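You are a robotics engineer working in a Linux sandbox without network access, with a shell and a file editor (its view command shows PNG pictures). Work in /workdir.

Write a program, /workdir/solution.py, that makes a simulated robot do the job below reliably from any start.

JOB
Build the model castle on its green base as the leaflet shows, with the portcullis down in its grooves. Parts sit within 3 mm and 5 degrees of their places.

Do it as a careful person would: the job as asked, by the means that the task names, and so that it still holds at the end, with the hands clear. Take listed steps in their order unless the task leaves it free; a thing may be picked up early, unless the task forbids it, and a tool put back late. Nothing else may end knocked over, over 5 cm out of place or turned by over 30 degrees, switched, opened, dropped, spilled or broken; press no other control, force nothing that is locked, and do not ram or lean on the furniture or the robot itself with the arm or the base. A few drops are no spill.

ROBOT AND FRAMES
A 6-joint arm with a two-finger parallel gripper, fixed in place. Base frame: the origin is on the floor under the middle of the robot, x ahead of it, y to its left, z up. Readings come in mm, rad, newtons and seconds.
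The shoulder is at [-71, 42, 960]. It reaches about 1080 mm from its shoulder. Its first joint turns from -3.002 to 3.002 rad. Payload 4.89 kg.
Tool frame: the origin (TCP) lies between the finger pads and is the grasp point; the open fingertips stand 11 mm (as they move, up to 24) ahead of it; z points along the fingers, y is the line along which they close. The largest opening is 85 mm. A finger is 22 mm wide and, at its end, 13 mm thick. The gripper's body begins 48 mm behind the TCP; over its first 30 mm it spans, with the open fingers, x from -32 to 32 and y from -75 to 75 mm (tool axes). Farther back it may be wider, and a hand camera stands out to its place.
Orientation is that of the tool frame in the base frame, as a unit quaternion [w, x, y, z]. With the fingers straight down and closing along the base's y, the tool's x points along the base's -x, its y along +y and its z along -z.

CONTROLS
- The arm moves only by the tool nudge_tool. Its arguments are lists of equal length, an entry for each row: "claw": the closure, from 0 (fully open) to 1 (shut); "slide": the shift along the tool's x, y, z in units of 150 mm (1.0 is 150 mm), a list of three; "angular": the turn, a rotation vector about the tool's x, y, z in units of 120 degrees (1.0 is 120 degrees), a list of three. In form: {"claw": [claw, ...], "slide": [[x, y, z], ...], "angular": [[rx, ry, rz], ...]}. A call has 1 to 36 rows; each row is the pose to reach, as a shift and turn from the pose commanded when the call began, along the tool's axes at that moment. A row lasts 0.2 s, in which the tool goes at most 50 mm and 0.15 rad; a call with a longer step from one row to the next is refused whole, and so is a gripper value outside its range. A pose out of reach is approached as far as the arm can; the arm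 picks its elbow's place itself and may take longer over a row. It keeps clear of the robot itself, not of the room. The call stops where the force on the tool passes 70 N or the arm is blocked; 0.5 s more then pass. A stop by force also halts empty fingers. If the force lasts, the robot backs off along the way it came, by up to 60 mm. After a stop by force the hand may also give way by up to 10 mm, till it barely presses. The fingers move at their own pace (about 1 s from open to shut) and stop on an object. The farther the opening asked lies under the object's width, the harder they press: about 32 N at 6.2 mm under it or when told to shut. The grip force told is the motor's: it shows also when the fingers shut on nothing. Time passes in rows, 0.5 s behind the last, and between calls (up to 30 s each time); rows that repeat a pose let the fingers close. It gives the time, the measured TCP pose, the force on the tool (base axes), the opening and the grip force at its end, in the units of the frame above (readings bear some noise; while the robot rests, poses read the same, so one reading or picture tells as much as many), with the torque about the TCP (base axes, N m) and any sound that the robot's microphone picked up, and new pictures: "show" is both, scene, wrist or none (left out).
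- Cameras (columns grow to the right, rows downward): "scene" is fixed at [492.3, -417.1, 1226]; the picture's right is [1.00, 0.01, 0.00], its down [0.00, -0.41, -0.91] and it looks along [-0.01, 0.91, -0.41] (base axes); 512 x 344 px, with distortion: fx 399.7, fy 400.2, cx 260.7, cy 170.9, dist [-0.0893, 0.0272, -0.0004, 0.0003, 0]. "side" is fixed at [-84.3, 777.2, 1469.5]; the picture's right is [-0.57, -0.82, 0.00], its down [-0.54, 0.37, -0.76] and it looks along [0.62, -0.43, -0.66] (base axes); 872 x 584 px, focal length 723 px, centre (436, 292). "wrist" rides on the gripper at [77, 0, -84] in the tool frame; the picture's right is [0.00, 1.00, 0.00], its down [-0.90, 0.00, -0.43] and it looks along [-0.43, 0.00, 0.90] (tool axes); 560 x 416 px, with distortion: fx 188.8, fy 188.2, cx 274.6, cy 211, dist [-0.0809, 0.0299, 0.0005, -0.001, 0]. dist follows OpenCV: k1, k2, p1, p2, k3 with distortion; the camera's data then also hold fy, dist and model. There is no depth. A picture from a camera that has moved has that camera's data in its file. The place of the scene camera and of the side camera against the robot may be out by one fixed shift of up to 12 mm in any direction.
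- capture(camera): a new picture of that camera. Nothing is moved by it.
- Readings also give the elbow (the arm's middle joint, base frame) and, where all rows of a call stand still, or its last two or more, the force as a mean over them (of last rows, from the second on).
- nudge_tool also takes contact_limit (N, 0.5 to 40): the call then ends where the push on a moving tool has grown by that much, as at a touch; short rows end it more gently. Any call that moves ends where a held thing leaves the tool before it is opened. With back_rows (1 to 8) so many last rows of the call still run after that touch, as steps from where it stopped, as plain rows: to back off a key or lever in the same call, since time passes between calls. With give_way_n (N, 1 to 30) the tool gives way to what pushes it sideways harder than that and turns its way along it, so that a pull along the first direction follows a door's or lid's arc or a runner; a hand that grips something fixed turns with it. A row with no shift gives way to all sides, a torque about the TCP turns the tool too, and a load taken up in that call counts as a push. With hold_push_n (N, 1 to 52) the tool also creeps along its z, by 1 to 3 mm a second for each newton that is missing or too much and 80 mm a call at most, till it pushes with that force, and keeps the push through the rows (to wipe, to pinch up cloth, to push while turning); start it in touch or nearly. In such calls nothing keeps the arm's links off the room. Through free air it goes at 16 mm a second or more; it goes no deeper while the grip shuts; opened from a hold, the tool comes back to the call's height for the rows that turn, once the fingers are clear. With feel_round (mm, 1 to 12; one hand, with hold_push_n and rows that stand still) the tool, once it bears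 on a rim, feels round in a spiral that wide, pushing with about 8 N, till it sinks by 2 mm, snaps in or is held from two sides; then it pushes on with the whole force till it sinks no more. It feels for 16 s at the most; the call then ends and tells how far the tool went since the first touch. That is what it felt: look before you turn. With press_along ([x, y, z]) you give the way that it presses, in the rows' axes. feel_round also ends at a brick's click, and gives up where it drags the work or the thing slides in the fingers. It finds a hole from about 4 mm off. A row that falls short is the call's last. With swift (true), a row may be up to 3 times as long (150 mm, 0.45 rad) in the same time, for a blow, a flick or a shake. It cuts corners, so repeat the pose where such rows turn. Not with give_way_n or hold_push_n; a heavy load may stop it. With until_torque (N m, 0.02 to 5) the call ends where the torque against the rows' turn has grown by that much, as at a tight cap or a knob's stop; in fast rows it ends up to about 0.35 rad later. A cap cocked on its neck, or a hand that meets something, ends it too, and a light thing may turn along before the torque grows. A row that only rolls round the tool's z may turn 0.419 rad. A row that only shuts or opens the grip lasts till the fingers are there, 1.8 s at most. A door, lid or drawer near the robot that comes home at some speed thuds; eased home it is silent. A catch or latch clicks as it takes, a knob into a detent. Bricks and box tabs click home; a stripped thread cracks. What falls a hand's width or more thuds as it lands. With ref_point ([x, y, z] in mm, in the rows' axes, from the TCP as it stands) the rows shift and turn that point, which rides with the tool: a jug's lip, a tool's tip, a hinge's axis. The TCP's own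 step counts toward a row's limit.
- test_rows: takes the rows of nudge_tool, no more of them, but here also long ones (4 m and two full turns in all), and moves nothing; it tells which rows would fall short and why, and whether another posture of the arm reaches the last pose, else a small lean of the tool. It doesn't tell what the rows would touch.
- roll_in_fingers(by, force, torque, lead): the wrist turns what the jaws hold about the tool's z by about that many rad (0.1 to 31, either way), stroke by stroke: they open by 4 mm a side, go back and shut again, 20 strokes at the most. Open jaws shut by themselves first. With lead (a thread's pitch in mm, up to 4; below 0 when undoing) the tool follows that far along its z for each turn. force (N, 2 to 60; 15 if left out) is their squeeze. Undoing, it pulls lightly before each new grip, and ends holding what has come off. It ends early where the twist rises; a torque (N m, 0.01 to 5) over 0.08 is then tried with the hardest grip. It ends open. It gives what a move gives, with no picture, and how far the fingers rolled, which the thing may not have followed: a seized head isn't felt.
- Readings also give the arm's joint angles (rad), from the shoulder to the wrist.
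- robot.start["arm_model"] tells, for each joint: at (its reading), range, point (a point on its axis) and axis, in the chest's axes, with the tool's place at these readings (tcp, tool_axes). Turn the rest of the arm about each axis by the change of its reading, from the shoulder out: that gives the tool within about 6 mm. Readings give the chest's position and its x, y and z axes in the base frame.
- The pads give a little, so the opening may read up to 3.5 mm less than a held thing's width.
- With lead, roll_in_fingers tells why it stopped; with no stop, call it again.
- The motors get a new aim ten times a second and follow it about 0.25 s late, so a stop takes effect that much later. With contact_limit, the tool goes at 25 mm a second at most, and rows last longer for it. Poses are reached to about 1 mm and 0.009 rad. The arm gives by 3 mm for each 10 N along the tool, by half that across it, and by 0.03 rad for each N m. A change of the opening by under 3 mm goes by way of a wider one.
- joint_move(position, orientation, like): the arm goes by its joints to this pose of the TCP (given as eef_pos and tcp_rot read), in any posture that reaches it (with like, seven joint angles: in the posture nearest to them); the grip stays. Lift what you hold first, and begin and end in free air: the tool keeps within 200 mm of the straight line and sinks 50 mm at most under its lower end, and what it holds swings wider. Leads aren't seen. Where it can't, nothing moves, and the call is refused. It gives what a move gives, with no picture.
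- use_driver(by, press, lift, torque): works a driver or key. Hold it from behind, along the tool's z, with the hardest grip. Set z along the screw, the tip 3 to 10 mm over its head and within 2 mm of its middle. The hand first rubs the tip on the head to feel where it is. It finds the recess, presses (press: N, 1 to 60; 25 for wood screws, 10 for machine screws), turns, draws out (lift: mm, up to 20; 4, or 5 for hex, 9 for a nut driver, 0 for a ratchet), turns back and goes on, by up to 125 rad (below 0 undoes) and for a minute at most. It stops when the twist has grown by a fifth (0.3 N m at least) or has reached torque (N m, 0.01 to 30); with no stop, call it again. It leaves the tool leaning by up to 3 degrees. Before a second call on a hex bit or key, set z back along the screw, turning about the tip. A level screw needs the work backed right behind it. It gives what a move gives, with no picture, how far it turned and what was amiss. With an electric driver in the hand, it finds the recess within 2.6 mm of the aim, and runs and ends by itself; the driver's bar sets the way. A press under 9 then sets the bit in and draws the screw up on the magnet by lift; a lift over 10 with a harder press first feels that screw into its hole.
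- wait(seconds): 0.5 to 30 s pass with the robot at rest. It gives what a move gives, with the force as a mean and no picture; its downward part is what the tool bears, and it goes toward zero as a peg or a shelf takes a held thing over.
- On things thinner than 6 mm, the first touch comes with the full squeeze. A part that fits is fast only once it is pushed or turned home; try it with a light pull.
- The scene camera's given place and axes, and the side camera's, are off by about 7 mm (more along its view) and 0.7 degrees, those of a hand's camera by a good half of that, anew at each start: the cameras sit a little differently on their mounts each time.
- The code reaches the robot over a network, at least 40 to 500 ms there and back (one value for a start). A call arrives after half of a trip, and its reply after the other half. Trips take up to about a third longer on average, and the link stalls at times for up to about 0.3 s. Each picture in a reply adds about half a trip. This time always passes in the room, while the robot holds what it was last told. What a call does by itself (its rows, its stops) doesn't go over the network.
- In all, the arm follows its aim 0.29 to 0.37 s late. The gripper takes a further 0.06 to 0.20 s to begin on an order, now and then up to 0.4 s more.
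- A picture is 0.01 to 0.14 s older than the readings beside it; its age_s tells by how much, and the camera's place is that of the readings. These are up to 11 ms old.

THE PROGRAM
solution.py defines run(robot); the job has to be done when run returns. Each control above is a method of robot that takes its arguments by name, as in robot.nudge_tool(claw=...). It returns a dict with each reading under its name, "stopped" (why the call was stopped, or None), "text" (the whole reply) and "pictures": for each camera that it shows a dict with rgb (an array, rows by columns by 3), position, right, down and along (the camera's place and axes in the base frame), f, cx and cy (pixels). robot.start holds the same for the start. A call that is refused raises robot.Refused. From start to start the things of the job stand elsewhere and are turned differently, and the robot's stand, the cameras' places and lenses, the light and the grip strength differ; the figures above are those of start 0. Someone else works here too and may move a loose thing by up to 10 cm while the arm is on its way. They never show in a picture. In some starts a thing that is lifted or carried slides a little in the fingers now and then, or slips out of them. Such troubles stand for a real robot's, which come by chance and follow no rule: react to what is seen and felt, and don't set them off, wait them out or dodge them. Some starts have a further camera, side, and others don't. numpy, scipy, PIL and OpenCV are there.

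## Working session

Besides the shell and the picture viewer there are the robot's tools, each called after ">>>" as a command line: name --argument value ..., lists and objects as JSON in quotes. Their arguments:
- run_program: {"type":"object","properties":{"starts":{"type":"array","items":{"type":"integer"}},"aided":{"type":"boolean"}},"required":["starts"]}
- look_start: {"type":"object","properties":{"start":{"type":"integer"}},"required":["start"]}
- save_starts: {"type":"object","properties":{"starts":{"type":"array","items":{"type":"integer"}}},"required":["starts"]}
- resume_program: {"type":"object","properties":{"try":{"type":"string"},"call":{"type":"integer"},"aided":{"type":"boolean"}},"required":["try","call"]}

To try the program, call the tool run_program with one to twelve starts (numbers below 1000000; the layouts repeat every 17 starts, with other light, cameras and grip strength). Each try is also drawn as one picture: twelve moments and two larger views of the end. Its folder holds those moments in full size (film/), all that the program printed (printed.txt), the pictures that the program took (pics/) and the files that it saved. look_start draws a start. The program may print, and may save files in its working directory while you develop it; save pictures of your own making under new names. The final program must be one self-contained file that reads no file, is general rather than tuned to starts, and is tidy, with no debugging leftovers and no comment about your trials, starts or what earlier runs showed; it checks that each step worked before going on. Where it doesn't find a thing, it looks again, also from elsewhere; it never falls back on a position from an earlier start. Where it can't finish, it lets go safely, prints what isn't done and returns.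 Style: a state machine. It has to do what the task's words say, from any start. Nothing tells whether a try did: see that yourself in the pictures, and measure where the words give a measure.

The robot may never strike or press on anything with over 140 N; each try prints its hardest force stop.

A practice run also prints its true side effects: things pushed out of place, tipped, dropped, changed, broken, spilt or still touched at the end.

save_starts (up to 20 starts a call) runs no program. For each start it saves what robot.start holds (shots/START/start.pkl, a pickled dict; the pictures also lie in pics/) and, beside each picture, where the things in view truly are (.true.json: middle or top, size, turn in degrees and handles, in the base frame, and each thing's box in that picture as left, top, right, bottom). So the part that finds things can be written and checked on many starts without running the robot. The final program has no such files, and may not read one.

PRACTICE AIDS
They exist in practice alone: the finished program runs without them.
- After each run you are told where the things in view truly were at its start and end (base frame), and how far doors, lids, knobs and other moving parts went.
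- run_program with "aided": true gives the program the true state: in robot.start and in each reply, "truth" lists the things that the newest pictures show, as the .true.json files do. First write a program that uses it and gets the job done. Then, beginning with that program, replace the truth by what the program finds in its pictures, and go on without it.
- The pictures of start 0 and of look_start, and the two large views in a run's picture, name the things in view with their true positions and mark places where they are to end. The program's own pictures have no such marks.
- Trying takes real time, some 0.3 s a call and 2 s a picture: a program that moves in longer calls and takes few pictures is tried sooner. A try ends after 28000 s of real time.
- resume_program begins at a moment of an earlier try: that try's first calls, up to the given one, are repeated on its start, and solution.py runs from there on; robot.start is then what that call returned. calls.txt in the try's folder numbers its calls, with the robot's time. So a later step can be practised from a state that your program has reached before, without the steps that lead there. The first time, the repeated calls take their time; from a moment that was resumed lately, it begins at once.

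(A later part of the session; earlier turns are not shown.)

View /workdir/v/gate35.png

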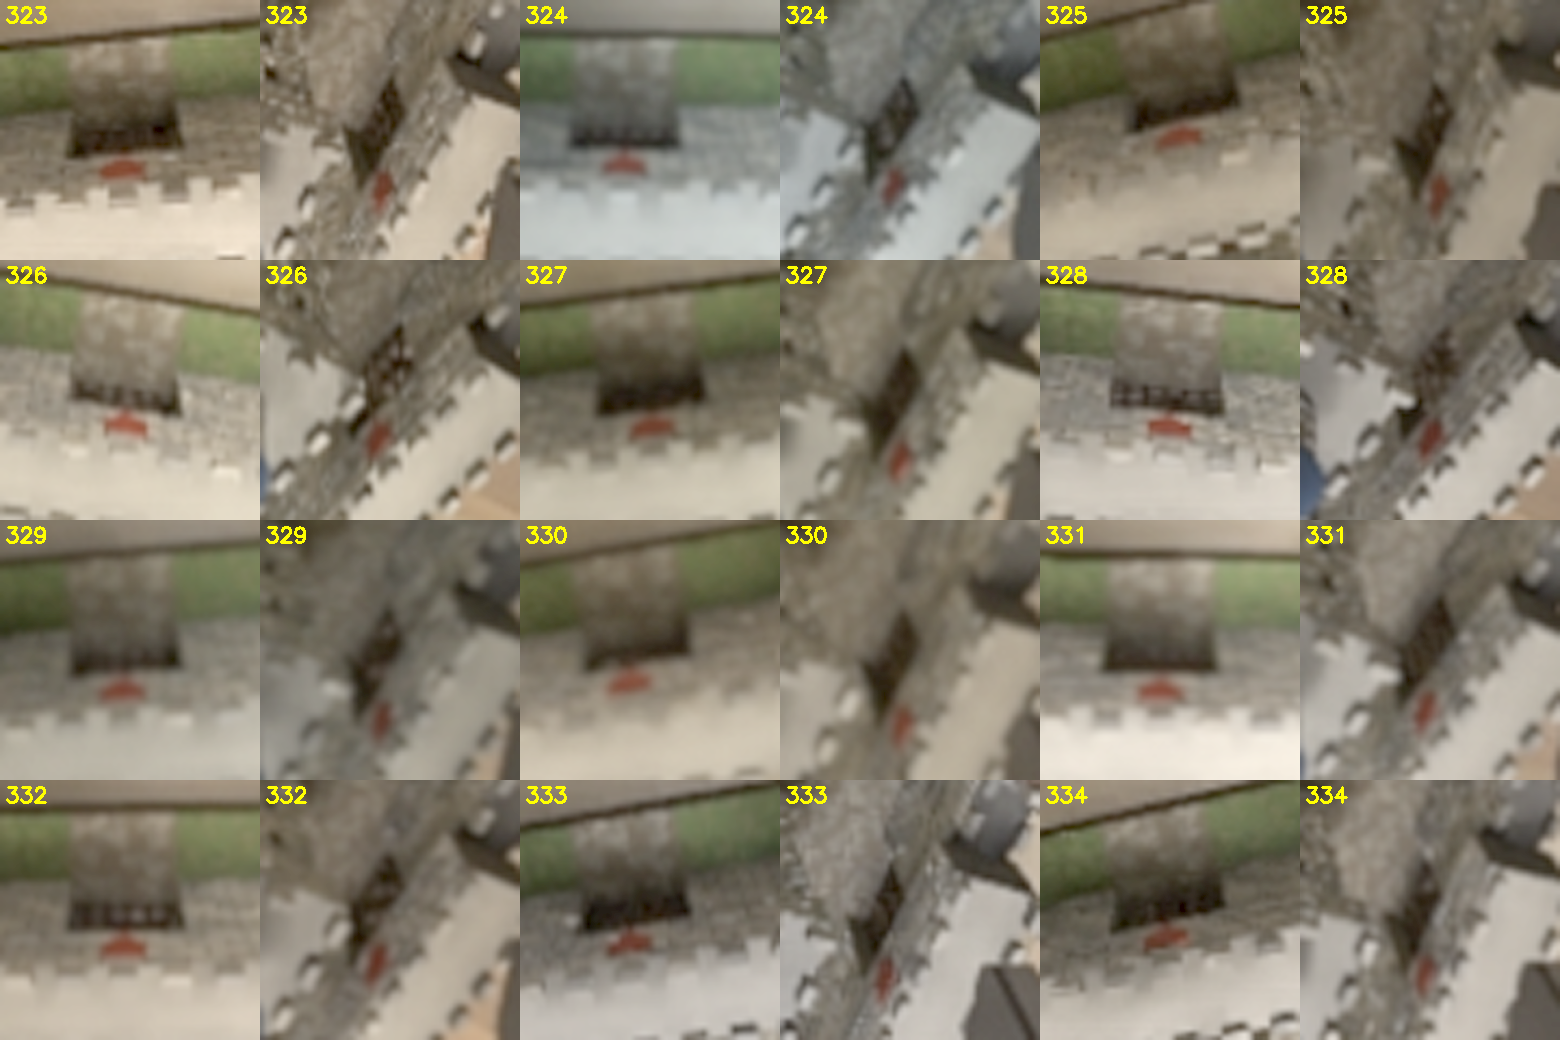

